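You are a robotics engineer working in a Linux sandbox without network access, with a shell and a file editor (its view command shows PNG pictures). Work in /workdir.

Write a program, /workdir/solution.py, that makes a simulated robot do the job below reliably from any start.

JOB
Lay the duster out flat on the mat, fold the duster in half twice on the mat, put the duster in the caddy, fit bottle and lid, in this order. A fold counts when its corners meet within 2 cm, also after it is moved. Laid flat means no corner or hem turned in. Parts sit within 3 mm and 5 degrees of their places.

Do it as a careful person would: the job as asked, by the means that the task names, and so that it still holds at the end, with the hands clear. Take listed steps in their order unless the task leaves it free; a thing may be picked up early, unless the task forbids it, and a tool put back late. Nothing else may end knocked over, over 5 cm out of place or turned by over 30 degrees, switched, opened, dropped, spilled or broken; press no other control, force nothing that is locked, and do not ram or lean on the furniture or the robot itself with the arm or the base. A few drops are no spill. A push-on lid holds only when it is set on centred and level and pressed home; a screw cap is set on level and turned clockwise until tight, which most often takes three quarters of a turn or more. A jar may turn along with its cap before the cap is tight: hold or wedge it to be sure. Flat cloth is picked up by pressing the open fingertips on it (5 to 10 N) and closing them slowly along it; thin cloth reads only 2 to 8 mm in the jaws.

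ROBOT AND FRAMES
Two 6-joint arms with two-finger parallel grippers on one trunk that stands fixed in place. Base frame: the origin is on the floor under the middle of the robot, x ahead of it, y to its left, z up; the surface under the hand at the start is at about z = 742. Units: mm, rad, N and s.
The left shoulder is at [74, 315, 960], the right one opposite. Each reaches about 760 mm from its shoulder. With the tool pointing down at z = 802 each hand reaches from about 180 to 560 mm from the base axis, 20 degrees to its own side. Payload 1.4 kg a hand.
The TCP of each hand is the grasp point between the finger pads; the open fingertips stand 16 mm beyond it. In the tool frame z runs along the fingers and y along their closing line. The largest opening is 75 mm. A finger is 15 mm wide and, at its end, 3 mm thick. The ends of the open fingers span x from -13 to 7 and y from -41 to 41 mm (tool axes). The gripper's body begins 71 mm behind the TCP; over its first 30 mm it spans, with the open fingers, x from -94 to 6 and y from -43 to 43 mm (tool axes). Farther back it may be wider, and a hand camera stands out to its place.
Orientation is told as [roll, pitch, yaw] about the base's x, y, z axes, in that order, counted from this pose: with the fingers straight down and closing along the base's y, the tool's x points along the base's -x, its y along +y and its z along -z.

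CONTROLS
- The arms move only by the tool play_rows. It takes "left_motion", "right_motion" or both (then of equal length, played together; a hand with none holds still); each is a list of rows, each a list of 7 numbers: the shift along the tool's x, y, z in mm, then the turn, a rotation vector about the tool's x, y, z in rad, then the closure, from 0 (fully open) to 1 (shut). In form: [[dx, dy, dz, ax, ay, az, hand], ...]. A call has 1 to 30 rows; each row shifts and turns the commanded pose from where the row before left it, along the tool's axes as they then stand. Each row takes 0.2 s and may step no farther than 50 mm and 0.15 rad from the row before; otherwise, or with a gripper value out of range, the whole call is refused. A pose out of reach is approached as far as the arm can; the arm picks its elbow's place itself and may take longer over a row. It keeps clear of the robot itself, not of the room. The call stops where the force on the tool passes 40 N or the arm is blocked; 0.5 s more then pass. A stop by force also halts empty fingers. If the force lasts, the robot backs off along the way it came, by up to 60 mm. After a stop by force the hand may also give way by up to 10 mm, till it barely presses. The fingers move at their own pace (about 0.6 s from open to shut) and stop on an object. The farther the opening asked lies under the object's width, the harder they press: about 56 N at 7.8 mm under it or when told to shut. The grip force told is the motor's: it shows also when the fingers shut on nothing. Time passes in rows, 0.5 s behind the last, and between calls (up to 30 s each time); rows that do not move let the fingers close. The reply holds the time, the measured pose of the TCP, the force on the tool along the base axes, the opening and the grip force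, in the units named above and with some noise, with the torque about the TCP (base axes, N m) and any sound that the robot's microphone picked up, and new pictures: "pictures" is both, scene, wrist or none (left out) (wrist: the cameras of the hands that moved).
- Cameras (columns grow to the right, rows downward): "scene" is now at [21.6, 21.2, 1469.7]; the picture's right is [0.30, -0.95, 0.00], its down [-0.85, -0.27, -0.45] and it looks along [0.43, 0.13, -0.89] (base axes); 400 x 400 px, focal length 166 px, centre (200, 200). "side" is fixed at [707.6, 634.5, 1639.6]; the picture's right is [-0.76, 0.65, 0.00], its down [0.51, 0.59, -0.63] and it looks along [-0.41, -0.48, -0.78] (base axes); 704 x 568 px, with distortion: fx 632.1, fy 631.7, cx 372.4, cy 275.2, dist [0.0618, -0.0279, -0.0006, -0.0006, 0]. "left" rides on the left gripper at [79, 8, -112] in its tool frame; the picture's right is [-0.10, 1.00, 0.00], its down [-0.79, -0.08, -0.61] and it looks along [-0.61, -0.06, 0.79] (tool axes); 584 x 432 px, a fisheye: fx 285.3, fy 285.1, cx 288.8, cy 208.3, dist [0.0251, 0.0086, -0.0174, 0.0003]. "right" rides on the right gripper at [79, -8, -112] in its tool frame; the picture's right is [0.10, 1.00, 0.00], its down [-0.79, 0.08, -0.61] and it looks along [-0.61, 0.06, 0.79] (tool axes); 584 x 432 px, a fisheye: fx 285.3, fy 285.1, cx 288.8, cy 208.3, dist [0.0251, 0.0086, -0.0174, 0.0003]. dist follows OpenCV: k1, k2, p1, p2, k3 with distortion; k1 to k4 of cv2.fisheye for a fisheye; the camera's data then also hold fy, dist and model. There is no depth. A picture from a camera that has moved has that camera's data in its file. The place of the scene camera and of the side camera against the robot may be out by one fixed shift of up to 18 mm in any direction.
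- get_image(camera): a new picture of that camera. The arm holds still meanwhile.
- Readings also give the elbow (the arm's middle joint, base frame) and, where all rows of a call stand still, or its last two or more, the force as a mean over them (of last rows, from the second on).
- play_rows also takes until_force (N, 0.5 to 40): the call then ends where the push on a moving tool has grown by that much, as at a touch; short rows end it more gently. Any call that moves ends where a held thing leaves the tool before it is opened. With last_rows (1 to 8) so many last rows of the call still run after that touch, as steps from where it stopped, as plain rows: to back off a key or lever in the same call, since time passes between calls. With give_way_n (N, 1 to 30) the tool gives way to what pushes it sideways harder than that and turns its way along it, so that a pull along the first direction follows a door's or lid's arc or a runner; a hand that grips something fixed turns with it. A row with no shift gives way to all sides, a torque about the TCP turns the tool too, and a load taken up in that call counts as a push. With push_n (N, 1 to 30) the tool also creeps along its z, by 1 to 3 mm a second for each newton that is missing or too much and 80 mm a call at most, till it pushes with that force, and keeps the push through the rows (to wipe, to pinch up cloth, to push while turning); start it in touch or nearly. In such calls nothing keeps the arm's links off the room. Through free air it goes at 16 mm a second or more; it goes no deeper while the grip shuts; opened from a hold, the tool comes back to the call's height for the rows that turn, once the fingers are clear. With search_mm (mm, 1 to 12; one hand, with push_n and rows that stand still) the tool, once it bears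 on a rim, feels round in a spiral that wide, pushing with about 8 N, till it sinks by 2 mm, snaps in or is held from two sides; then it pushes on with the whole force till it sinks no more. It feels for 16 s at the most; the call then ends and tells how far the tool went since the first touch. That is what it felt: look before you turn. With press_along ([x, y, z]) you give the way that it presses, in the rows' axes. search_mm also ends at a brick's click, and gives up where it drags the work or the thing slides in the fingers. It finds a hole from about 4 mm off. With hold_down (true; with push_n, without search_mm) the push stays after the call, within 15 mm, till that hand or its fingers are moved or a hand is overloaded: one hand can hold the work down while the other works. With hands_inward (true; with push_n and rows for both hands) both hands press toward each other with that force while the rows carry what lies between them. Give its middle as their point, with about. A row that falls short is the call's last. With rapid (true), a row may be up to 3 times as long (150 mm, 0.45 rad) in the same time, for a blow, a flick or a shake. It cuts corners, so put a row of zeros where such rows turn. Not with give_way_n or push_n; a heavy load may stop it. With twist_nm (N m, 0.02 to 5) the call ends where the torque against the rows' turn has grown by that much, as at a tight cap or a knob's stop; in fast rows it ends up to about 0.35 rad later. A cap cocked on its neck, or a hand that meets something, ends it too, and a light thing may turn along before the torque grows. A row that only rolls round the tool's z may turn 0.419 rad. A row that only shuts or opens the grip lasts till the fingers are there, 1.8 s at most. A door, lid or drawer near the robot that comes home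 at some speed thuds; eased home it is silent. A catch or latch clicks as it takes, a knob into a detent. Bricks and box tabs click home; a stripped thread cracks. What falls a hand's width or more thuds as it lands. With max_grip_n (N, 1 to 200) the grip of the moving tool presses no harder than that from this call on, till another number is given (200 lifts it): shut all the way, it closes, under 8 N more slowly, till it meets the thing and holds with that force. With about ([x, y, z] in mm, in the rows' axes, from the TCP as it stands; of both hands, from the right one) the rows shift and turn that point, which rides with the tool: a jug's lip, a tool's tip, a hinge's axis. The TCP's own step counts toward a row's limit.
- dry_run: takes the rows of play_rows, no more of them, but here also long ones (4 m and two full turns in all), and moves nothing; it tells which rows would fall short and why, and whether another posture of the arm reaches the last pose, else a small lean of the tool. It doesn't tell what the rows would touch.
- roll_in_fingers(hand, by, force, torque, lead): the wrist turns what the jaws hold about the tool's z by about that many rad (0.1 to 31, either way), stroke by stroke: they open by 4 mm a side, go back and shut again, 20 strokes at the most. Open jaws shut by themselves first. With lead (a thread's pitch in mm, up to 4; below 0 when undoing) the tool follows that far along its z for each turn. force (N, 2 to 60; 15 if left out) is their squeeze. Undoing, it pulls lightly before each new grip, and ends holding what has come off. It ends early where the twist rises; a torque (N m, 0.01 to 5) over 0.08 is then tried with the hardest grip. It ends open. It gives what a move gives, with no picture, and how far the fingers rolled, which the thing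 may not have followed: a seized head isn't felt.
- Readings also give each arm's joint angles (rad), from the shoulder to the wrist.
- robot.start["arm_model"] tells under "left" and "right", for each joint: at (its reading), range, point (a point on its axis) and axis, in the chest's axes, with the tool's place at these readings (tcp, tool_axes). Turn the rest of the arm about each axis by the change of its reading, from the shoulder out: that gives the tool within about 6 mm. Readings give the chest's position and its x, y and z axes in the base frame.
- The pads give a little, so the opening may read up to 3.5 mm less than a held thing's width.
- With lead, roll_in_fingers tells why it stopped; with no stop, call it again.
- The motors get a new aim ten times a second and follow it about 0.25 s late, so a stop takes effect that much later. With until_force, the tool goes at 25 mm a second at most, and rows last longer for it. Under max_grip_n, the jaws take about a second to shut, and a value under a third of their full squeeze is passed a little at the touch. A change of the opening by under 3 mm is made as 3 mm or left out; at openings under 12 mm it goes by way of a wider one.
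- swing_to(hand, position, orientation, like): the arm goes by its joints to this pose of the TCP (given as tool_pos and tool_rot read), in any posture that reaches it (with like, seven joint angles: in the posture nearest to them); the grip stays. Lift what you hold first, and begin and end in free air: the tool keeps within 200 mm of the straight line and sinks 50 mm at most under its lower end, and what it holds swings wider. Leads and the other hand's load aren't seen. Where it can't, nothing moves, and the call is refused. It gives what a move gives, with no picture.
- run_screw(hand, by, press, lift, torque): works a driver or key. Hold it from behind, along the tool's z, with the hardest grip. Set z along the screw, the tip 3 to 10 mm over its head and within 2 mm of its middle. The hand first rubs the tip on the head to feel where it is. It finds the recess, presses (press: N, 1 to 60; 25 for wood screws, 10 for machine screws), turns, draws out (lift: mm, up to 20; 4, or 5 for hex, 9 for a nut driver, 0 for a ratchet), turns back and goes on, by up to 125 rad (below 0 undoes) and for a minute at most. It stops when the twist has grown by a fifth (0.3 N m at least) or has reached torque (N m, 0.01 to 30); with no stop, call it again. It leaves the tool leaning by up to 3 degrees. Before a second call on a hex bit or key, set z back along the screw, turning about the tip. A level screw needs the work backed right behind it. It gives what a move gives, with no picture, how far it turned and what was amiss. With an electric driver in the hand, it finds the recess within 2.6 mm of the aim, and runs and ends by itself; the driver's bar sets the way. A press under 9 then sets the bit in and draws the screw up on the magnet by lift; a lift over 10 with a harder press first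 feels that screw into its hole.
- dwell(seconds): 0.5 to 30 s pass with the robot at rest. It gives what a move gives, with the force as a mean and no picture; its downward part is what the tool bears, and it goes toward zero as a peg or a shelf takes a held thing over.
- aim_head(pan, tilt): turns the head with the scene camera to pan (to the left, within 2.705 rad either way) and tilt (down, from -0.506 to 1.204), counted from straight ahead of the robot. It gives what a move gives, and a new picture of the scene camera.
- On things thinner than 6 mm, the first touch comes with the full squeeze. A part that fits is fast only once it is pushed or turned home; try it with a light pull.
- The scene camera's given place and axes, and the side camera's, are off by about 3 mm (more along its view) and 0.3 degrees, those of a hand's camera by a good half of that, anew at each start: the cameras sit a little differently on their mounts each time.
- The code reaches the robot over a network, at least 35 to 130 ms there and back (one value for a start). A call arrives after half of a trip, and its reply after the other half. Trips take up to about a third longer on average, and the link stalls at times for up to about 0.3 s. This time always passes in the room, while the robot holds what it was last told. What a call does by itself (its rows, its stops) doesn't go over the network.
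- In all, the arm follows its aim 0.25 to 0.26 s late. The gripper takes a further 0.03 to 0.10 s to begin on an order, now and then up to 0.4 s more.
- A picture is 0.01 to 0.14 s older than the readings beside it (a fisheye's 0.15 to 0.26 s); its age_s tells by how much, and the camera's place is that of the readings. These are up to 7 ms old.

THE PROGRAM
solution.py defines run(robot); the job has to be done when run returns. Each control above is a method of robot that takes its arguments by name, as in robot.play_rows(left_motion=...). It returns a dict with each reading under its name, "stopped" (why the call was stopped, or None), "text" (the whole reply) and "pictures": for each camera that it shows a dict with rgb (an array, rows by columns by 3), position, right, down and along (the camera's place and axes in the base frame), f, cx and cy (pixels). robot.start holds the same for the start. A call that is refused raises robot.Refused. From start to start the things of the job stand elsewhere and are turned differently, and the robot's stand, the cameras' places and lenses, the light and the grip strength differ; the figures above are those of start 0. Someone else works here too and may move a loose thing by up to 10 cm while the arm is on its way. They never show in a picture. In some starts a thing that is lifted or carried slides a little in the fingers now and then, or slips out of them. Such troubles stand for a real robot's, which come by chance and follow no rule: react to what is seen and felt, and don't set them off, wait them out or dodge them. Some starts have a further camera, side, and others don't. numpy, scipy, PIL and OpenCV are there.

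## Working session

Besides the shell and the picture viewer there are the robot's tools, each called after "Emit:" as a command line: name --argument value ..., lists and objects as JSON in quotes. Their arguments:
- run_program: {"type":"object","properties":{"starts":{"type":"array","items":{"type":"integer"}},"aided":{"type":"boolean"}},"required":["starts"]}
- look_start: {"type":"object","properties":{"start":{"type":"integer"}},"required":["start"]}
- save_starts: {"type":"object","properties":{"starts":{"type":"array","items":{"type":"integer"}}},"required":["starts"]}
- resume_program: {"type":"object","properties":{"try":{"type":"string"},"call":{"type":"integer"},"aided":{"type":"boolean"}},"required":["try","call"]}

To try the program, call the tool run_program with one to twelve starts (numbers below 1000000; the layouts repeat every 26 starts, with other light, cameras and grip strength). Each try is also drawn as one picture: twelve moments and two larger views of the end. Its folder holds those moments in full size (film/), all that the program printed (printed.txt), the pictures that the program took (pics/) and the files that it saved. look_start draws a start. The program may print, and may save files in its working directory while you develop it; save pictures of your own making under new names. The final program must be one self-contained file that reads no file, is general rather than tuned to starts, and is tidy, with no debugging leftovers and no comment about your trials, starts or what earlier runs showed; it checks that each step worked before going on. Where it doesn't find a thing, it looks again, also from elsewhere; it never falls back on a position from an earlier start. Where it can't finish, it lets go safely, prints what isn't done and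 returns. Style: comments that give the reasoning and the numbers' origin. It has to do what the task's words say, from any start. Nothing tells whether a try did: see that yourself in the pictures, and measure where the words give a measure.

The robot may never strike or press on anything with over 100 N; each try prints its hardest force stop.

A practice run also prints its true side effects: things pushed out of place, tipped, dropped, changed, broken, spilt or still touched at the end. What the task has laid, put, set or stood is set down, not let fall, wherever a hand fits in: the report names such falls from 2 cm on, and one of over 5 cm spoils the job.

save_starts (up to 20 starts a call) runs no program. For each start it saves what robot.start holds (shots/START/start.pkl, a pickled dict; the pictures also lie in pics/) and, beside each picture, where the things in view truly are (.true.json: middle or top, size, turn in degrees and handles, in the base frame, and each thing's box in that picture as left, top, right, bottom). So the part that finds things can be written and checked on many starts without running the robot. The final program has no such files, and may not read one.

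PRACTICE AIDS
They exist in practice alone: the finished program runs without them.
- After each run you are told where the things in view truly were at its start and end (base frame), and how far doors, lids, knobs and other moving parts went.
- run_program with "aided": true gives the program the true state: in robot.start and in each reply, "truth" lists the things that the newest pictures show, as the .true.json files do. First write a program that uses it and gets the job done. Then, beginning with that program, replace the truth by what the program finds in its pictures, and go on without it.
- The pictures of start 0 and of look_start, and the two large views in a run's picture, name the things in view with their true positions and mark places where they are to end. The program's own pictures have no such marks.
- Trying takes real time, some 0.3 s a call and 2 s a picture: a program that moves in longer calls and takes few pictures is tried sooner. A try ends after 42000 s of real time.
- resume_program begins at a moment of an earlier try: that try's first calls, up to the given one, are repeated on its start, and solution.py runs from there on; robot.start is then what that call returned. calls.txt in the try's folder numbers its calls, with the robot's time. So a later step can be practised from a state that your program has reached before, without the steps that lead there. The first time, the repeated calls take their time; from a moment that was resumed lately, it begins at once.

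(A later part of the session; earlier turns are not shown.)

View /workdir/v/a.png

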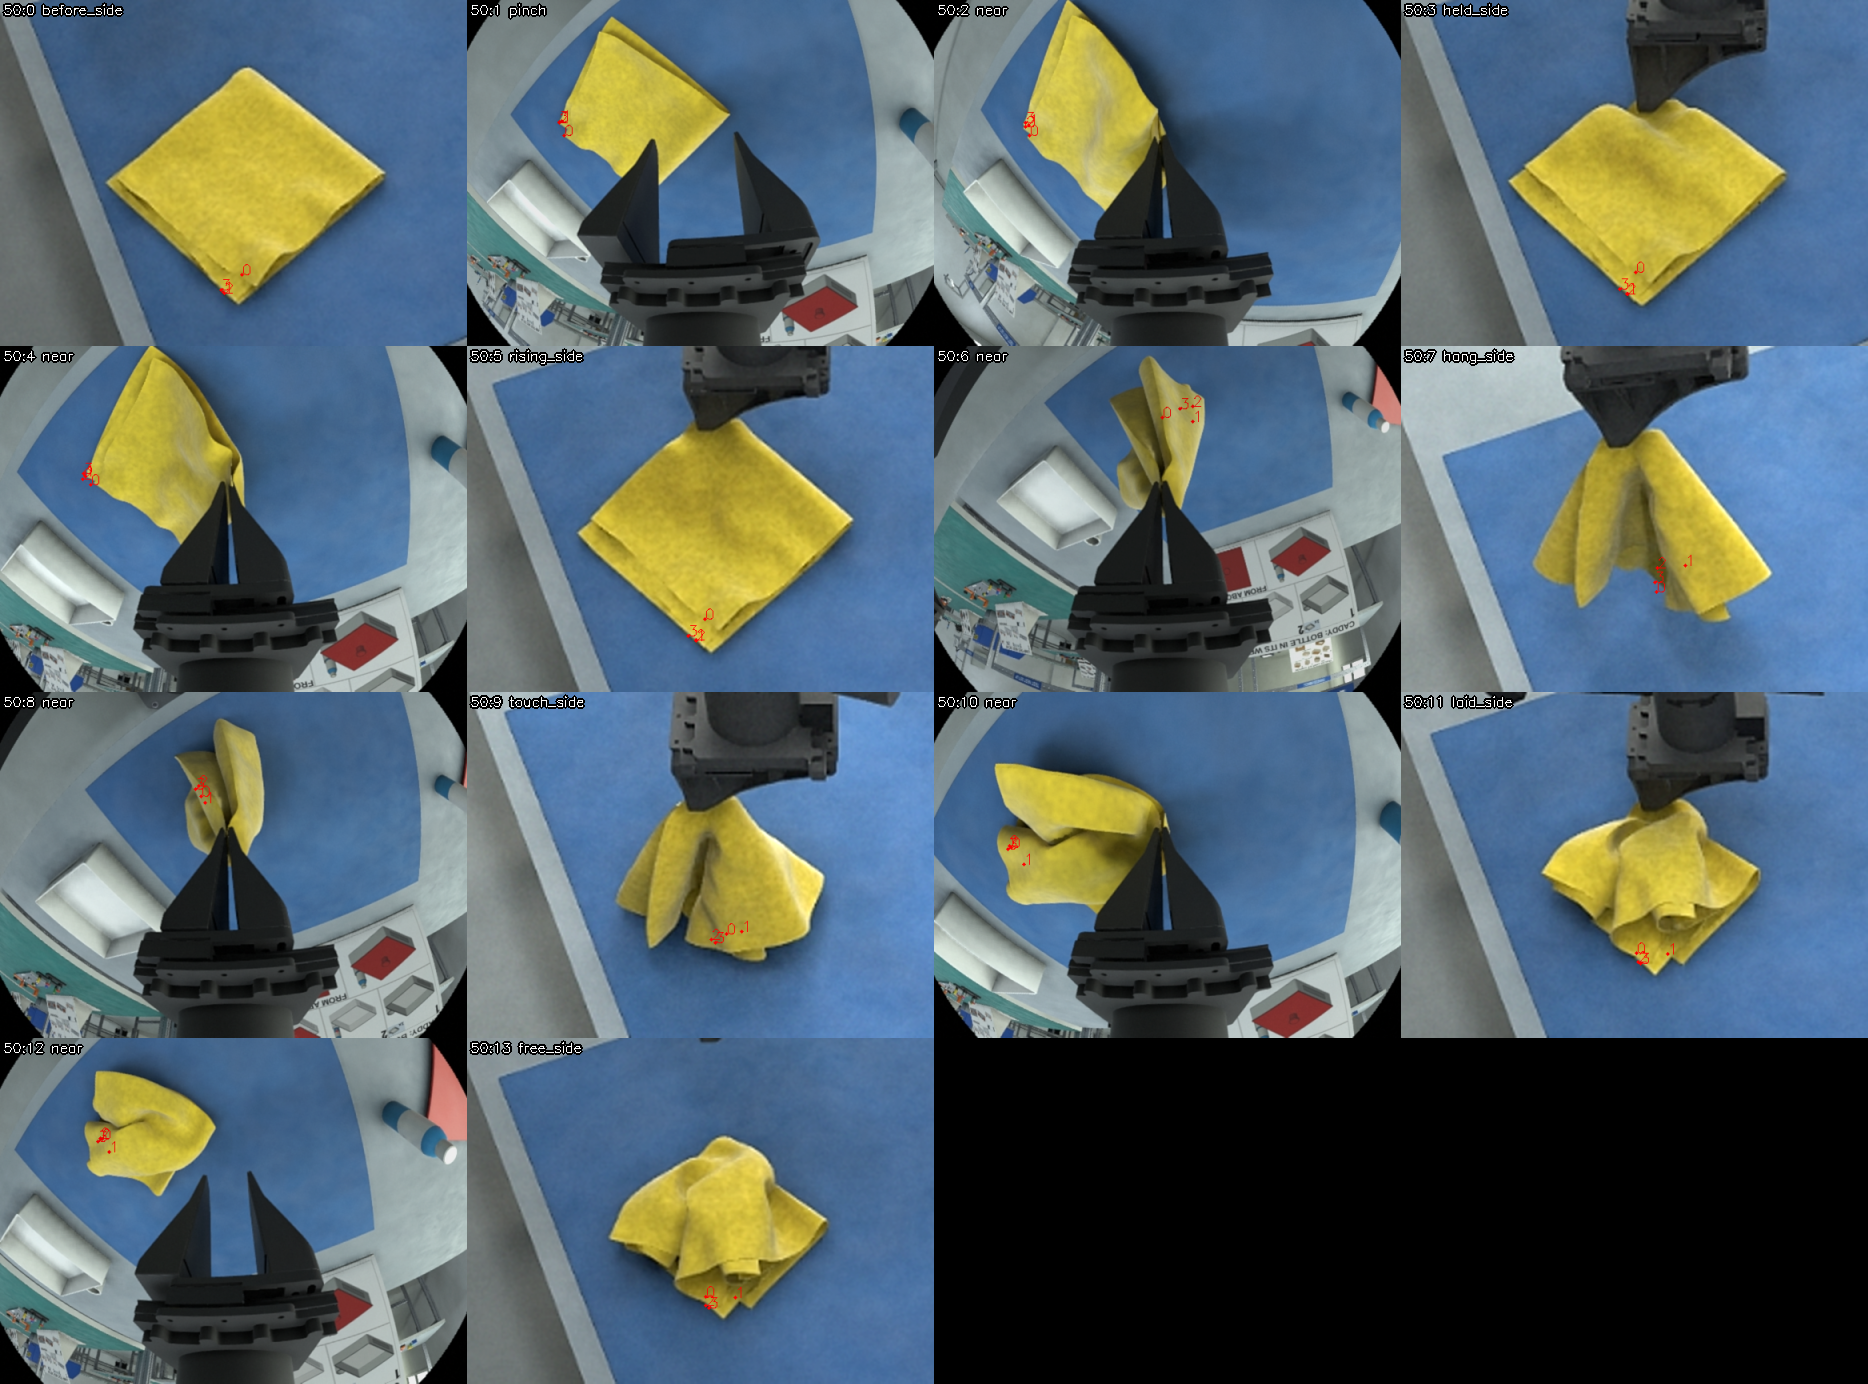

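```bash
cd /workdir && wc -l src/*.py && cat src/p09_folding.py
```

```text
   109 src/dev.py
   279 src/p01_geometry.py
   187 src/p02_camera.py
   451 src/p03_arm.py
   125 src/p04_looking.py
   204 src/p05_parts_sight.py
   166 src/p06_cloth_sight.py
   248 src/p07_pinching.py
   372 src/p08_opening.py
   403 src/p09_folding.py
   404 src/p10_parts_work.py
    10 src/p11_main.py
  2958 total


# ----------------------------------------------------------------------------
# Folding the duster and putting it away
#
# The first fold is draped: the duster is pinched on its middle line and lifted,
# so that its halves hang against each other, and is then laid down trailing.
# The strip that this gives would hang in flutes, so its end is laid over instead.
# ----------------------------------------------------------------------------

FOLD_BITE = 44.0
HANG = DUSTER / 2 - FOLD_BITE / 2       # what hangs below the jaws


class Drape(TwoHands):
    """The way in which both hands lift the duster by a fold and lay it down around `centre`.

    They turn it by about `slant`, so that the strip points away from the robot: only so can both get
    at its far end. It is drawn toward the side of the hand at that end, which then keeps its hold."""

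    def __init__(self, rig, stances, centre, slant):
        super().__init__(stances)
        self.rig, self.centre, self.slant, self.far = rig, centre, slant, "left" if slant < 0 else "right"
        self.twist, self.way, across = wrap(slant + np.pi / 2 - self.line), -along(slant), along(slant + np.pi / 2)
        self.end = centre + (HANG - DUSTER / 4) * self.way
        self.strip = Square(centre, heading(self.way), (DUSTER / 4 - 2, DUSTER / 2))
        # The run is as long as the room allows; what it has beyond HANG drags the hems straight.
        for self.run in range(240, 150, -10):
            self.start = self.end - self.run * self.way
            hems = self.start + np.outer((1, -1), across) * (self.width / 2 + 20)
            if rig.floor.outside(hems).max() < 20 and hems[:, 0].min() > 235:
                break

    def held(self, middle, height, share=1.0, swing=0.0):
        return {hand: Stance(s.tips, s.yaw, self.stances[hand].pitch, self.stances[hand].roll).swung(-swing * self.way).eased(hand)
                for hand, s in self.over(middle, height, share * self.twist, self.width + 2).items()}

    def lifting(self):
        return [(self.held(self.middle, height, 0), 16) for height in (90, HANG + 40)]

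    def laying(self):
        return [(self.held(self.middle + share * (self.start - self.middle), HANG + 30, share), 24) for share in (0.33, 0.67, 1)] + \
            [(self.held(self.start + 70 * self.way, HANG - 20), 20), (self.held(self.end - 35 * self.way, 26, 1, 0.3), 20),
             (self.held(self.end, 13, 1, 0.3), 12)]

    def cost(self):
        """Of turning the hands against the cloth, leaning them, coming near things, and a short run."""
        cost = (240 - self.run) / 100
        for stances in (self.held(self.start, HANG + 30), self.held(self.end + 30 * self.way, 13)):
            leans = [stance.lean(hand) for hand, stance in stances.items()]
            if None in leans or min(body_gap(hand, inverse(hand, *s.leant(hand, lean))[0])
                                    for (hand, s), lean in zip(stances.items(), leans)) < 0:
                return np.inf
            cost += sum(leans) + max(-self.rig.stance_gap(stances), 0) / 10
            cost += sum(abs(wrap(s.yaw - self.stances[hand].yaw - self.twist)) for hand, s in stances.items())
        return cost

    def perform(self):
        rig = self.rig
        say('drape', self.centre, 'twist', self.twist, 'way', self.way * 100, 'run', self.run, 'width', self.width, 'cost', float(self.cost())) #DEV
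        rig.line(*self.lifting(), still=2)
        dev_look(rig, [], 'draped') #DEV
        if len(holding(rig)) < 2:
            raise Failed("the duster slipped out of the jaws")
        rig.line(*self.laying(), still=1)
        rig.settle(SIDE, tries=1)
        dev_look(rig, SIDE, 'laid') #DEV
        self.release(OTHER[self.far])

    def release(self, hand):
        """The ridge that was in the jaws still stands; the rear finger tips it over forward."""
        rig = self.rig
        rig.grip({hand: 26}, still=1)
        rig.line((rig.shifted([hand], at(42 * self.way, 0)), 10), (rig.shifted([hand], at(44 * self.way, 45)), 20))
        rig.arms[hand].grip = None


def folded(duster, way, folds):
    """The rectangle of a duster with so many neat folds, its first axis toward the last one; else None.

    The layers can't be told apart from above, but where two corners miss each other, the outline
    is longer by half as much, or no rectangle."""
    box = duster.rectangle(way)
    stray = box.outside(duster.border)
    excess = 2 * box.half - ((143, 293), (143, 143))[folds - 1]
    dev_fold(DEV['rig'], duster, box, stray) #DEV
    return box if excess.min() > -12 and excess.max() < 20 and np.abs(stray).max() < 20 else None


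def strain(rig, stances):
    """How awkward {hand: stance} is: leans and turned-back yaws in rad, and more where room is short."""
    cost, angles = 0.0, {}
    for hand, stance in stances.items():
        eased = stance.eased(hand)
        lean = eased.lean(hand)
        if lean is None:
            return np.inf
        angles[hand] = inverse(hand, *eased.leant(hand, lean))[0]
        room = rig.room_gap(hand, angles[hand])
        cost += lean + abs(wrap(eased.yaw - stance.yaw)) + max(14 - room, 0) / 25 + max(-room, 0) / 3
    return cost + max(-rig.arms_gap(angles), 0) / 4


def easiest(rig, options):
    """Of options (cost, {hand: stance}, ...), the one of least cost and strain, as (both together, its index)."""
    best = np.inf, 0
    for index in np.argsort([option[0] for option in options]):
        cost, *steps = options[index]
        if cost >= best[0]:
            break
        for stances in steps:
            cost += strain(rig, stances) / len(steps) if cost < best[0] else 0
        best = min(best, (cost, index))
    return best


def standing_corner(view, guess, hem, down):
    """Where a picture shows the corner of an upright piece of cloth near this guess; None if it doesn't.

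    Its edges run about along `hem` and `down` from it. The depth is taken from their plane."""
    uv = view.project([guess, guess + 10 * hem, guess + 10 * down])
    out, radius = -unit(unit(uv[1] - uv[0]) + unit(uv[2] - uv[0])), view.focal[0] * 42 / norm(guess - view.p)
    pixels = np.vstack([np.argwhere(part)[:, ::-1] for part in blobs(view.yellow(), 300)] + [uv[:1] - radius * out])
    pixels = pixels[np.linalg.norm(pixels - uv[0], axis=1) < radius + 1]
    tip = pixels[np.argmax(pixels @ out)] + out
    ray, normal = view.rot @ view.rays(tip)[0], np.cross(hem, down)
    return view.p + ray * ((guess - view.p) @ normal) / (ray @ normal) if norm(tip - uv[0]) < radius - 3 else None


class Doubling:
    """The way in which the strip's far end is laid over onto its near end.

    A new pinch would take only the top layer. But the `first` hand still holds the closed edge, from
    which both layers hang alike, and lifts it over the diagonal. That stands both hems on edge,
    and the `second` hand takes them by their faces beside the open corner."""

    ASTRIDE, SLIDING = 56.0, 14.0   # the second hand's openings
    HOLD = 22.0, 19.0               # its hold: from the corner, and over the hems
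    ARC = [(-0.35, 0.68), (0.05, 0.85), (0.45, 0.68), (0.78, 0.36), (1, 0)]     # a little inside the taut circle

    def __init__(self, rig, strip):
        self.rig, self.first = rig, "left" if strip.axes[0][1] > 0 else "right"
        self.second, (self.width, self.length) = OTHER[self.first], 2 * strip.half
        self.across, self.way = strip.axes[0], -np.sign(strip.axes[1][0]) * strip.axes[1]
        self.origin = strip.centre - (self.length * self.way + self.width * self.across) / 2
        self.corner, self.end = self.place(4, 4, 14), self.place(self.length, 0, 0)
        self.diagonal = unit(self.way + self.across)
        # Just so high that the hems are taut and upright. Any higher, and the inner one falls away from the outer.
        self.lifted = Stance(self.place(75, self.width - 73, 98), heading(-self.diagonal), 0.6)
        cost, stance = self.astride(self.corner)
        hem = self.hem_from(self.corner)[0]
        self.hold = self.HOLD
        # The hems slope when they are gripped. Unless that hand then brings them level, the open edge sags in a flute.
        leans = [lean for lean in product((0.6, 0.75, 0.9), (0, 0.15, 0.3), (0.7, 0.55, 0.4, 0.25, 0.1)) if sum(lean[:2]) > 0.7]
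        more, index = easiest(rig, [(np.abs(np.subtract(lean, (0.6, stance.pointing() @ hem, 0.7))) @ (0.3, 2, 0.6),
                                     self.carried(lean, 1, 0), self.carried(lean, *self.ARC[2])) for lean in leans])
        self.lean, self.cost = leans[index], cost + more

    def place(self, onward, across, height):
        """Counted from the far end's open corner."""
        return at(self.origin + onward * self.way + across * self.across, MAT_Z + height)

    def for_second(self, options):
        cost, index = easiest(self.rig, [(cost, {self.first: self.lifted, self.second: stance}) for cost, stance in options])
        return cost, options[index][1]

    def watching(self):
        """The second hand looks at the face of the lifted end."""
        return self.for_second([(back / 200 + height / 100 - pitch, Stance(self.place(back, -back, height), heading(self.across - self.way), pitch))
                                for back, height, pitch in product((35, 55, 75), (65, 90), (0.55, 0.4, 0.25))])[1]

    def hem_from(self, corner):
        """The ways along the standing hems, and from them down into the cloth."""
        hem, diagonal = unit(self.lifted.tips - corner), at(self.diagonal, 0)
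        return hem, unit(diagonal - hem * (hem @ diagonal))

    def astride(self, corner):
        """The second hand about the hems, as (cost, stance): so far up them that its lower finger clears the strip."""
        (hem, down), options, back = self.hem_from(corner), [], np.sign(cross2(self.way, self.across))
        for off, pitch in product((0, 0.2, 0.4), (0.85, 0.7, 0.55, 0.4)):
            stance = Stance(corner + 38 * hem + 18 * down, heading(self.diagonal) + back * off, pitch, back * 0.15).eased(self.second)
            rot = stance.leant(self.second, stance.lean(self.second) or 0)[1]
            askew = np.arccos(min(abs(rot[:, 1] @ np.cross(hem, down)), 1))
            stance = stance_of(stance.tips - rot @ (-3, 0, TIP), rot)
            lacking = max(MAT_Z + 11 + abs(rot[2, 1]) * self.ASTRIDE / 2 - stance.tips[2], 0)
            options.append((2.5 * askew + 1.5 * abs(rot[:, 2] @ hem - 0.1), stance.moved(lacking * hem / hem[2])))
        return self.for_second(options)

    def carried(self, lean, onward, up):
        """Both hands at a point of the arc, which is told in radii from the new fold.

        The roll in the first hand's jaws ends up pointing the other way, so that hand makes half a turn, as far as it can."""
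        stances = {}
        for hand, (across, held), inward in zip((self.first, self.second), ((self.width - 17, 15), self.hold),
                                                (-lean[0] * self.across, lean[1] * self.across)):
            radius = self.length / 2 - held
            tips = self.end[:2] + (onward * radius - self.length / 2) * self.way + across * self.across
            yaw = wrap(heading(inward if hand == self.first else self.across) - bearing(hand, tips)) - (hand == self.first) * SIDE[hand] * onward * np.pi / 2
            stance = Stance(at(tips, MAT_Z + 18 + up * (radius - 12)), bearing(hand, tips) + np.clip(yaw, -1.85, 1.85))
            stances[hand] = stance.swung(inward - (hand == self.second) * lean[2] * max(onward, 0) * self.way)
        return stances

    def take_hems(self):
        """The second hand finds the standing corner, and shuts on the hems beside it."""
        rig, arm = self.rig, self.rig.arms[self.second]
        rig.line(({self.second: self.watching()}, 25), still=3)
        corner = standing_corner(rig.look(self.second), self.corner, *self.hem_from(self.corner))
        dev_at(self, 'lifted', [], corner) #DEV
        if corner is None:
            return False
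        (hem, down), (cost, stance) = self.hem_from(corner), self.astride(corner)
        if cost > 5:
            return False
        arm.grip, above = Grip(None, stance, self.ASTRIDE, np.zeros(2), cost), {self.second: stance.moved(-58 * down)}
        rig.line((above, 22), still=1)
        rig.line(({self.second: stance.moved(-24 * down)}, 14), ({self.second: stance}, 10), still=1)
        rig.settle([self.second], tries=2)
        dev_at(self, 'astride', [self.second], 'err', (arm.tips() - stance.tips).round().tolist(), 'cost', float(cost), 'level', float(arm.pose()[1][:, 2] @ hem), 'askew', float(np.arccos(abs(arm.pose()[1][:, 1] @ np.cross(hem, down)))), 'roll', float(arm.pose()[1][2, 1])) #DEV
        # With the jaws nearly shut it can slide down to the corner, whose tips then cannot splay.
        rig.rub({self.second: np.zeros(3)}, {self.second: self.SLIDING}, 0, 5)
        rig.line(({self.second: stance.moved(corner + np.dot(self.HOLD, (hem, down)) - stance.tips)}, 6), still=1)
        rig.settle([self.second], tries=2)
        self.hold = (arm.tips() - corner) @ hem, (arm.tips() - corner) @ down
        dev_at(self, 'slid', [self.second], np.array(self.hold)) #DEV
        rig.grip({self.second: 0}, still=2)
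        dev_at(self, 'shut', []) #DEV
        if self.second in holding(rig):
            return True
        rig.grip({self.second: self.ASTRIDE / 2})
        rig.line((above, 14))
        rig.grip({self.second: self.ASTRIDE})
        arm.grip = None
        return False

    def perform(self):
        rig = self.rig
        say('doubling', self.first, 'cost', float(self.cost), 'lean', self.lean, 'origin', self.origin, 'way', self.way * 100) #DEV
        rig.arms[self.second].closure = 1 - self.ASTRIDE / OPENING
        rig.swing({self.second: self.watching()})
        dev_at(self, 'before', []) #DEV
        low = rig.arms[self.first].stance
        half_way = {self.first: Stance(self.place(45, self.width - 48, 60), heading(-self.across - 2 * self.way), 0.45)}
        rig.line((half_way, 14), ({self.first: self.lifted}, 14), still=1)
        rig.settle([self.first], tries=2)
        if not any(self.first in holding(rig) and self.take_hems() for _ in range(2)):
            rig.line(({self.second: self.watching()}, 25))
            rig.line((half_way, 14), ({self.first: low}, 12))
            let_go(rig, [self.first], 10)
            raise Failed("the hand got no hold on both hems")
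        legs = [(self.carried(self.lean, *point), 15) for point in self.ARC]
        rig.line(*legs[:2], still=3)
        if len(holding(rig)) < 2:
            raise Failed("the duster slipped out of the jaws")
        # The pinch has shifted the strip a little, so its near corner is looked for anew.
        corners = [c.tip for c in Sighting(rig.look(self.second), self.end, 80).corners
                   if c.out @ unit(self.way - self.across) > 0.75 and norm(c.tip - self.end) < 45]
        self.end = min(corners, key=lambda tip: norm(tip - self.end), default=self.end)
        dev_at(self, 'top', [], len(corners), self.end) #DEV
        rig.line(*[(self.carried(self.lean, *point), step) for point, step in zip(self.ARC[2:], (15, 12, 8))], still=1)
        rig.settle(SIDE, tries=2)
        dev_at(self, 'laid', [self.second]) #DEV
        # What stood in the jaws springs forward and flat as they make way.
        rig.grip(dict.fromkeys(SIDE, 26), still=1)
        rig.line((rig.shifted(SIDE, at(28 * self.way, 8)), 8), (rig.shifted(SIDE, at(24 * self.way, 90)), 25))
        for arm in rig.arms.values():
            arm.grip = None


def plan_folds(rig, box):
    """Grips on the middles of the side hems, and the drape from there that leaves the second fold easy."""
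    choices, plans, tried, best = [], [], set(), (np.inf, None, None)
    for hand, side in SIDE.items():
        spot = Spot(box.place((0, side * box.half[1])), side * box.axes[1])
        grips = grips_at(rig, hand, spot, -15 * spot.out, box.axes[0], FOLD_BITE)
        choices.append({grip.stance.yaw > 0: grip for grip in grips[::-1]}.values())   # the best that faces each way
    for slant in rig.floor.yaw + np.array([-1.4, -1.27, -1.1, -0.9, 0.9, 1.1, 1.27, 1.4]):
        extent = DUSTER / 2 * np.abs(left_of(along(slant))) + DUSTER / 4 * np.abs(along(slant))
        for centre in {tuple(rig.floor.nearest(wish, extent - 5).round()) for wish in product((415, 430, 445), (-110, -50, 0, 50, 110))}:
            for left, right in product(*choices):
                drape = Drape(rig, {"left": left.stance, "right": right.stance}, np.array(centre), slant)
                if np.cos(drape.stances[drape.far].yaw + drape.twist) > 0:  # else that hand could not turn on
                    plans.append((left.cost + right.cost + drape.cost(), {"left": left, "right": right}, drape))
    for cost, grips, drape in sorted(plans, key=lambda plan: plan[0]):
        layout = *drape.centre, drape.slant
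        if cost + 2 < best[0] and layout not in tried:    # no second fold comes cheaper than that
            tried.add(layout)
            best = min(best, (cost + Doubling(rig, drape.strip).cost, grips, drape), key=lambda b: b[0])
    if best[1] is None:
        raise Failed("the duster's hems are out of reach")
    say('plan', float(best[0]), [(h, g.stance.tips, round(g.stance.yaw, 2), round(g.stance.pitch, 1)) for h, g in best[1].items()]) #DEV
    return best[1:]


def fold_twice(rig, duster):
    """Both hands fold the flat duster; gives the packet as it should now lie."""
    grips, plan = plan_folds(rig, duster.rectangle(rig.floor.axes[0]))
    if len(pinch(rig, grips)) < 2:
        raise Failed("the hands got no hold on the duster's hems")
    drape = Drape(rig, {hand: arm.stance for hand, arm in rig.arms.items()}, plan.centre, plan.slant)
    drape.perform()
    views = look_at(rig, [OTHER[drape.far]], spread_over(drape.strip, MAT_Z), 320) + [rig.look(drape.far)]
    duster = Duster(views, drape.centre)
    duster.border = duster.border[np.linalg.norm(duster.border - rig.arms[drape.far].tips()[:2], axis=1) > 55]
    strip = folded(duster, drape.way, 1)
    save_state(rig, '1_%d' % DEV['calls']) #DEV
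    if strip is None or drape.far not in holding(rig):
        drape.release(drape.far)
        raise Failed("the first fold is not neat")
    doubling = Doubling(rig, strip)
    doubling.perform()
    return Square(doubling.place(0.75 * doubling.length, doubling.width / 2, 0), heading(-doubling.way), DUSTER / 4)


def put_away(rig, packet):
    """Takes the folded duster by the roll of its last fold, and trails it round and over the caddy's rim.

    Hanging free it would droop and lose its shape, so its tail stays down all the way."""
    park(rig, ["left"])
    locate_caddy(rig)
    dev_packet(rig, packet, 'before', []) #DEV
    hand, caddy, out = "right", rig.caddy, packet.axes[0]
    way = min([*caddy.axes, *-caddy.axes], key=lambda axis: axis[1])
    twist = wrap(heading(way) - heading(out))
    # One finger stands on the mat before the roll and is drawn to the other, so that it gathers every layer.
    spot = Spot(packet.place((packet.half[0], 0)), out, raised=True)
    grip = min(grips_at(rig, hand, spot, -18 * out, -out, 56, drawn=True, layers=4), default=None,
               key=lambda g: g.cost + 2 * max(abs(wrap(g.stance.yaw + twist)) - 1.6, 0))
    if grip is None or not pinch(rig, {hand: grip}, lift=16):
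        raise Failed("the hand got no hold on the folded duster")
    dev_packet(rig, packet, 'held', [hand]) #DEV
    # Pulled sideways by its edge, a square turns about a point 120 mm behind that; cloth lags by a seventh.
    stance = rig.arms[hand].stance
    pivot = stance.tips[:2] - 120 * out
    ahead = np.clip(cross2(caddy.centre - pivot, way) / cross2(out, way), 0, 140) if abs(twist) > 0.3 else 0
    path = [(pivot + min(1.5 * share, 1) * ahead * out + 120 * along(heading(out) + 1.17 * share**1.5 * twist), share**1.5 * twist)
            for share in np.linspace(0.1, 1, 10)]
    turned = (path[-1][0] - caddy.centre) @ way + RIM_HALF
    aside = path[-1][0] - caddy.centre - (turned - RIM_HALF) * way
    path += [(caddy.centre + (past - RIM_HALF) * way + aside * ramp(past, 40, min(turned, 0)), twist)
             for past in np.linspace(turned, 148, 14)[1:]]
    legs = []
    for place, turn_so_far in path:
        past = (place - caddy.centre) @ way + RIM_HALF
        foremost = past + DUSTER / 4 * abs(np.sin(twist - turn_so_far))
        z = min(np.interp(foremost, (-130, -40), (772, 832)), np.interp(past, (45, 95, 122, 148), (832, 786, 766, 758)))
        legs.append(({hand: Stance(at(place, z), wrist_yaw(hand, place, stance.yaw + turn_so_far))}, 14))
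    if DEV.get('stages'): #DEV
        for part in (legs[:5], legs[5:10], legs[10:13], legs[13:15], legs[15:17], legs[17:19], legs[19:21]): rig.line(*part); dev_packet(rig, packet, 'carried', [hand]) #DEV
        legs = legs[21:] #DEV
    rig.line(*legs, still=1)
    dev_packet(rig, packet, 'inside', [hand]) #DEV
    if hand not in holding(rig):
        raise Failed("the duster slipped out of the jaws")
    rig.rub({hand: at(-10 * way, 3)}, {hand: 26}, 0, 3)
    rise(rig, [hand])
    return way


def lies_in_caddy(rig, way):
    """Still folded, and wholly below and within the rim, so that the lid will fit."""
    view = look_at(rig, ["right"], spread_over(rig.caddy, 770), 330)[0]
    duster = Duster([view], rig.caddy.centre, 200)
    at_rim = view.on_plane(view.project(np.c_[duster.border, np.full(len(duster.border), CLOTH_Z)]), RIM_Z)
    say('in caddy', float(rig.caddy.outside(at_rim).max())) #DEV
    dev_packet(rig, duster.rectangle(way), 'after', []) #DEV
    return folded(duster, way, 2) is not None and rig.caddy.outside(at_rim).max() < 2


def stow_duster(rig):
    """Opens, folds and stows the duster. Each step starts from a new look, and a fold that is not neat is undone."""
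    opener, work = Opener(rig), work_square(rig)
    packet, strayed = None, False
    packet = DEV.pop('resume', None) #DEV
    for _ in range(70):
        try:
            expected, packet = packet, None
            square = Square(expected.centre, expected.yaw, 100) if expected else Square(work.centre, work.yaw, work.half + 30)
            duster = None if strayed else survey(rig, SIDE, square, 320 if expected else 420)
            if duster is None or rig.mat.outside(duster.centre) > 0:
                strayed = False
                fetch(rig)
                continue
            packet = expected and folded(duster, expected.axes[0], 2)
            if not packet: dev_round(rig, duster) #DEV
            if expected and not packet and DEV.get('once'): raise TimeUp() #DEV
            if packet or opener.is_done(duster): save_state(rig, '%d_%d' % (2 * bool(packet), DEV['calls'])) #DEV
            if packet:
                way = put_away(rig, packet)
                if lies_in_caddy(rig, way):
                    return
                if DEV.get('once'): raise TimeUp() #DEV
                packet, strayed = None, True
            elif opener.is_done(duster):
                opener = Opener(rig)
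                packet = fold_twice(rig, duster)
            else:
                opener.step(duster)
        except Failed as failure:
            print("while handling the duster:", failure)
            say('FAILED', failure) #DEV
            if DEV.get('once'): raise TimeUp() #DEV
            retreat(rig)
    raise Failed("the duster is not folded and in the caddy")
```

```bash
cd /workdir && cat e17.py && cat e15.py && cat src/dev.py && cat build.sh
```

```text
def claim():
    for n in range(99):
        try: os.mkdir('/workdir/q/%d' % n); return n
        except FileExistsError: pass
def pk(rig, label, hands, u, side=True):
    dev_look(rig, hands, 'near')
    if side: side_view(rig, label + '_side')
    c = own(rig)
    if label == 'before': DEV['order'] = np.argsort(c[:, 2])
    d = c[DEV['order']] - c[DEV['order'][0]]
    say('PK', label, '(along,left,z)', np.c_[d[:, :2] @ u, d[:, :2] @ left_of(u), d[:, 2]].round().astype(int).tolist()[1:], 'at', c.mean(0), 'max', gaps(rig).max(), 'open', truth('duster')['lies_open'], 'tips', rig.arms['left'].tips(), 'w', rig.arms['left'].width)
def xfer(rig, packet, V):
    hand = 'left'; out = unit(packet.axes[0] + packet.axes[1])
    pk(rig, 'before', [], out)
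    spot = Spot(packet.place(packet.half - 3), out, raised=True)
    bite = V.get('bite', 56)
    if V.get('S'): grips = grips_at(rig, hand, spot, -V['S'] * out, left_of(out), bite)
    else: grips = grips_at(rig, hand, spot, (V.get('clear', 8) - bite / 2) * out, -out, bite, drawn=True, layers=4)
    pinch(rig, {hand: grips[0]}, force=V.get('force', 6), lift=16)
    pk(rig, 'held', [hand], out)
    st = rig.arms[hand].stance
    def pose(ahead, z, lean=0): return {hand: Stance(at(st.tips[:2] + ahead * out, z), st.yaw).swung(-lean * out)}
    rig.line((pose(25, 810), 16), still=1); pk(rig, 'rising', [hand], out)
    rig.line((pose(10, 900), 18), (pose(-60, 975), 18), still=2); pk(rig, 'hang', [hand], out)
    rig.line((pose(-150, 975), 18), (pose(-130, 935), 14), (pose(-70, 880), 14), still=1); pk(rig, 'touch', [hand], out)
    rig.line((pose(-10, 810), 14), (pose(30, 758), 12), still=1); pk(rig, 'laid', [hand], out)
    rig.rub({hand: at(10 * out, 3)}, {hand: 26}, 0, 3)
    rig.line((rig.shifted([hand], at(20 * out, 10)), 10)); rise(rig, [hand]); pk(rig, 'free', [hand], out)
def run(robot):
    robot = Spy(robot)
    try:
        rig = load_state('/workdir/runs/037_start50/state_2_57.pkl', robot); rig.take(robot.start); DEV['rig'] = rig; DEV['t'] = robot.start['t']; DEV['limit'] = DEV['t']+110
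        DEV['side'] = 1; n = claim(); V = VARS[n % len(VARS)]; say('VARIANT', n, V)
        packet = Square((374.7, 24.1), 0.38, (74.1, 73.8))
        rig.swing({'right': rest_stance('right')})
        xfer(rig, packet, V)
    except TimeUp: say('TIME UP')
VARS=[dict(bite=52)]
def claim():
    for n in range(99):
        try: os.mkdir('/workdir/q/%d' % n); return n
        except FileExistsError: pass
def resumed(robot, path, span):
    rig = load_state(path, robot); rig.take(robot.start); DEV['rig'] = rig; DEV['t'] = robot.start['t']; DEV['limit'] = DEV['t']+span
    DEV['side'] = not os.getcwd().startswith('/tmp/mock'); return rig
def run(robot):
    robot = Spy(robot)
    try:
        rig = resumed(robot, '/workdir/runs/015_start50/state_1_147.pkl', 170)
        for h, a in rig.arms.items(): a.anchor(); a.closure = 1.; a.grip = None; rig.fall_into_step(h)
        DEV['once'] = 1
        stow_duster(rig); say('DONE duster')
    except TimeUp: say('TIME UP')
if os.getcwd().startswith('/tmp/mock'):
    standing_corner = lambda view, guess, *a: guess
    _folded = folded
    def folded(d, way, folds):
        b = _folded(d, way, 1)
        if folds == 2: return Square((420, 20), heading(way), (72, 72))
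        return Square((445, 100), heading(way), (72, 147))
    find_again = lambda *a: np.zeros(3)


# ---- development only ----
import pickle, os, time
DEV = dict(views=[], truth=None, t=0, calls=0, log=[], rig=None)
def say(*a):
    s = ' '.join(np.array2string(np.asarray(x), precision=1, suppress_small=True) if isinstance(x, np.ndarray) else ('%.2f' % x if isinstance(x, float) else str(x)) for x in a)
    with open('dev.txt', 'a') as f: f.write('[%d %.0fs] %s\n' % (DEV['calls'], DEV['t'], s))
class TimeUp(BaseException): pass
class Spy:
    def __init__(s, robot): s.r = robot; s.start = robot.start; s.Refused = robot.Refused; DEV['truth'] = robot.start.get('truth')
    def __getattr__(s, n):
        f = getattr(s.r, n)
        def g(**k):
            if DEV['t'] > DEV.get('limit', 1e9): raise TimeUp()
            r = f(**k); DEV['calls'] += 1; DEV['t'] = r.get('t', DEV['t'])
            if r.get('truth'):
                old = {t['name'] + ('T' if 'top' in t else ''): t for t in DEV['truth'] or []}
                old.update({t['name'] + ('T' if 'top' in t else ''): t for t in r['truth']}); DEV['truth'] = list(old.values())
            if r.get('stopped'): say('STOPPED', r['stopped'], '|', r.get('text','')[:0])
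            if 'sound' in r.get('text', '') or 'heard' in r.get('text', ''): say('SOUND', [l for l in r['text'].split('\n') if 'sound' in l or 'heard' in l])
            return r
        return g
def truth(name, top=False):
    for t in DEV['truth'] or []:
        if t['name'] == name and ('top' in t) == top: return t
def keep(view, label=''):
    d = {k: (np.packbits(v) if k == 'covered' else v) for k, v in view.__dict__.items() if k not in ('smooth', 'share', 'rgb')}
    os.makedirs('views', exist_ok=True); n = len(DEV['views']); DEV['views'].append(0)
    cv2.imwrite('views/%03d.png' % n, view.rgb[:, :, ::-1])
    pickle.dump((d, label, DEV['truth'], DEV['calls'], DEV['rig'] and DEV['rig'].mat and DEV['rig'].mat.__dict__), open('views/%03d.pkl' % n, 'wb'))
    du = truth('duster')
    say('view', n, label, getattr(view, 'hand', ''), getattr(view, 'support', ''), *([view.surprise * [1, 1, 1, 57, 57, 57]] if hasattr(view, 'surprise') else []), *([np.array(du['own_corners']).astype(int).tolist(), du['lies_open']] if du else []))
    return view
_look = Rig.look
def _look2(self, hand, *a, **k):
    DEV['rig'] = self
    import sys
    v=_look(self, hand, *a, **k); v.hand=hand; v.width=self.arms[hand].width
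    return keep(v, sys._getframe(1).f_code.co_name.replace('<listcomp>','look_at'))
Rig.look = _look2
def side_view(rig, label='side'):
    if 'side' in rig.robot.start['pictures'] or DEV.get('side'): return keep(View(rig.robot.get_image(camera='side')['pictures']['side']), label)
def _flat(o):
    if isinstance(o, Spy): return None
    if type(o).__name__ in globals() and hasattr(o, '__dict__'): return ('__obj__', type(o).__name__, _flat(o.__dict__))
    if isinstance(o, dict): return {k: _flat(v) for k, v in o.items()}
    if isinstance(o, (list, tuple)): return type(o)(_flat(v) for v in o)
    return o
def _unflat(o):
    if isinstance(o, tuple) and len(o) == 3 and isinstance(o[0], str) and o[0] == '__obj__':
        x = object.__new__(globals()[o[1]]); x.__dict__.update(_unflat(o[2])); return x
    if isinstance(o, dict): return {k: _unflat(v) for k, v in o.items()}
    if isinstance(o, (list, tuple)): return type(o)(_unflat(v) for v in o)
    return o
def save_state(obj, name):
    pickle.dump((_flat(obj), DEV['truth']), open('state_%s.pkl' % name, 'wb')); say('STATE', name)
def load_state(path, robot):
    obj, DEV['truth'] = pickle.load(open(path, 'rb')); obj = _unflat(obj); getattr(obj, 'rig', obj).robot = robot; return obj
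try: DEV['var']=int(os.getcwd().split('start')[-1].split('_')[0])
except Exception: DEV['var']=0
def offset(rig):
    return at(rig.mat.centre-np.array(truth('mat',True)['top'][:2]),0)
def own(rig):
    return np.array(truth('duster')['own_corners'])+offset(rig)
def dev_pinch(rig,grips,shifts):
    for h,g in grips.items():
        c=g.spot or Spot(g.stance.tips,None); d=np.linalg.norm(own(rig)[:,:2]-c.tip[:2]-shifts[h][:2],axis=1) if truth('duster') else np.zeros(1)
        say('PINCH',h,type(c).__name__,c.tip,'q',float(getattr(c,'quality',0)),'angle',float(getattr(c,'angle',0)),'own',int(d.argmin()),float(d.min()),'bite',g.bite,'draw',g.draw,'cost',float(g.cost),'yaw',int(np.degrees(wrap(g.stance.yaw))),'pitch',g.stance.pitch,'shift',shifts[h],'err',rig.arms[h].tips()-g.stance.tips-shifts[h],'F',rig.arms[h].force)
def dev_look(rig,hands,label):
    if not DEV.get('looks',1): return
    for h in hands:
        v=View(rig.robot.get_image(camera=h)['pictures'][h]); a=rig.arms[h]; a.calibration.correct(v,a.read,a.q,a.lag(),None); v.hand=h; v.width=a.width
        keep(v,label); say('  tips',h,a.tips(),'w',a.width)
    if label in ('hang','draped','carried','inside','tent','shaken','unshaken') and not side_view(rig,label+'_side'):
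        keep(View(rig.robot.get_image(camera='scene')['pictures']['scene']),label+'_scene')
def gaps(rig):
    c=own(rig); return np.array([np.linalg.norm(c[i]-c[j]) for i,j in ((0,1),(1,2),(2,3),(3,0),(0,2),(1,3))])
def dev_fold(rig,duster,box,stray):
    if 'plan' in DEV and box.half.max()<110 and rig.mat.outside(box.centre)<0: dev_at(DEV['plan'],'after',[])
    say('FOLD size',2*box.half,'at',box.centre,'yaw',box.yaw,'stray',float(stray.min()),float(stray.max()),'spread',duster.spread,*(['gaps',gaps(rig),'top',truth('duster')['top_z'],'open',truth('duster')['lies_open']] if truth('duster') else []))
def dev_part(rig,hand,part):
    rig.look(hand,learn=False); dev_parts(rig)
def dev_parts(rig):
    if truth('caddy'):
        c=Square(truth('caddy',True)['top'],np.radians(truth('caddy',True)['yaw']+90),0)
        say('  TRUE', *[x for n in ('polish bottle','caddy lid') for x in (n,c.local(truth(n)['centre']),truth(n)['foot_top_z'],truth(n)['yaw'],truth(n)['tilt'])],'caddy',truth('caddy')['centre'],truth('caddy')['yaw'])
def dev_round(rig,duster):
    n=DEV['round']=DEV.get('round',-1)+1
    du=truth('duster')
    say('ROUND',n,'spread',duster.spread,*(['true',du['lies_open'],'top',du['top_z'],'gaps',gaps(rig)] if du else []),'unseen',duster.unseen,[round(float(c.quality),2) for c in duster.corners[:4]])

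def dev_at(p,label,hands,*more):
    rig=p.rig; dev_look(rig,hands,'near')
    if label in ('lifted','top','laid') and DEV.get('looks',1): side_view(rig,label+'_side')
    if not truth('duster'): return
    loc=lambda c: np.c_[(c[...,:2]-p.origin)@p.way,(c[...,:2]-p.origin)@p.across,c[...,2]-MAT_Z].round().astype(int).tolist()
    if label=='before': DEV['ids']=np.argsort(own(rig)[:,:2]@p.way); DEV['plan']=p
    ids=DEV['ids']; a,b=rig.arms[p.first],rig.arms[p.second]
    say('AT',label,'moving',ids[:2].tolist(),loc(own(rig)[ids[:2]]),'static',loc(own(rig)[ids[2:]]),'A',loc(a.tips()[None]),'B',loc(b.tips()[None]),'w',a.width,b.width,'F',(a.force.round().tolist(),b.force.round().tolist()) if label in('top','laid') else '',*[loc(m[None]) if isinstance(m,np.ndarray) and m.shape==(3,) else m for m in more])
def dev_packet(rig,box,label,hands):
    dev_look(rig,hands,'near')
    if DEV.get('looks',1) and label!='carried': side_view(rig,label+'_side') or hands or dev_look(rig,['right'],'near')
    if truth('duster'):
        c=own(rig); tips=rig.arms['right'].tips()
        if label=='before': DEV['order']=np.argsort(c[:,2]); DEV['hand']=np.sign(cross2(box.axes[0],c.mean(0)[:2]-box.centre))
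        u=box.axes[0] if label in ('before','held','after') else along(heading(tips-c.mean(0))+DEV['hand']*0.55)
        d=c[DEV['order']]-c[DEV['order'][0]]
        say('PK',label,'(short,inward,z)',np.c_[d[:,:2]@u,-DEV['hand']*d[:,:2]@left_of(u),d[:,2]].round().astype(int).tolist()[1:],'at',c.mean(0),'max',gaps(rig).max(),'head',heading(u),'tips',tips,'w',rig.arms['right'].width)
#!/bin/bash
cd /workdir
cat src/p[0-9]*.py | grep -v '#DEV$' > lib.py
if [ "$1" = dev ]; then cat src/p[0-9]*.py src/dev.py $2 > solution.py; else cp lib.py solution.py; fi
python3 -c "import ast;ast.parse(open('solution.py').read());ast.parse(open('lib.py').read())"
```

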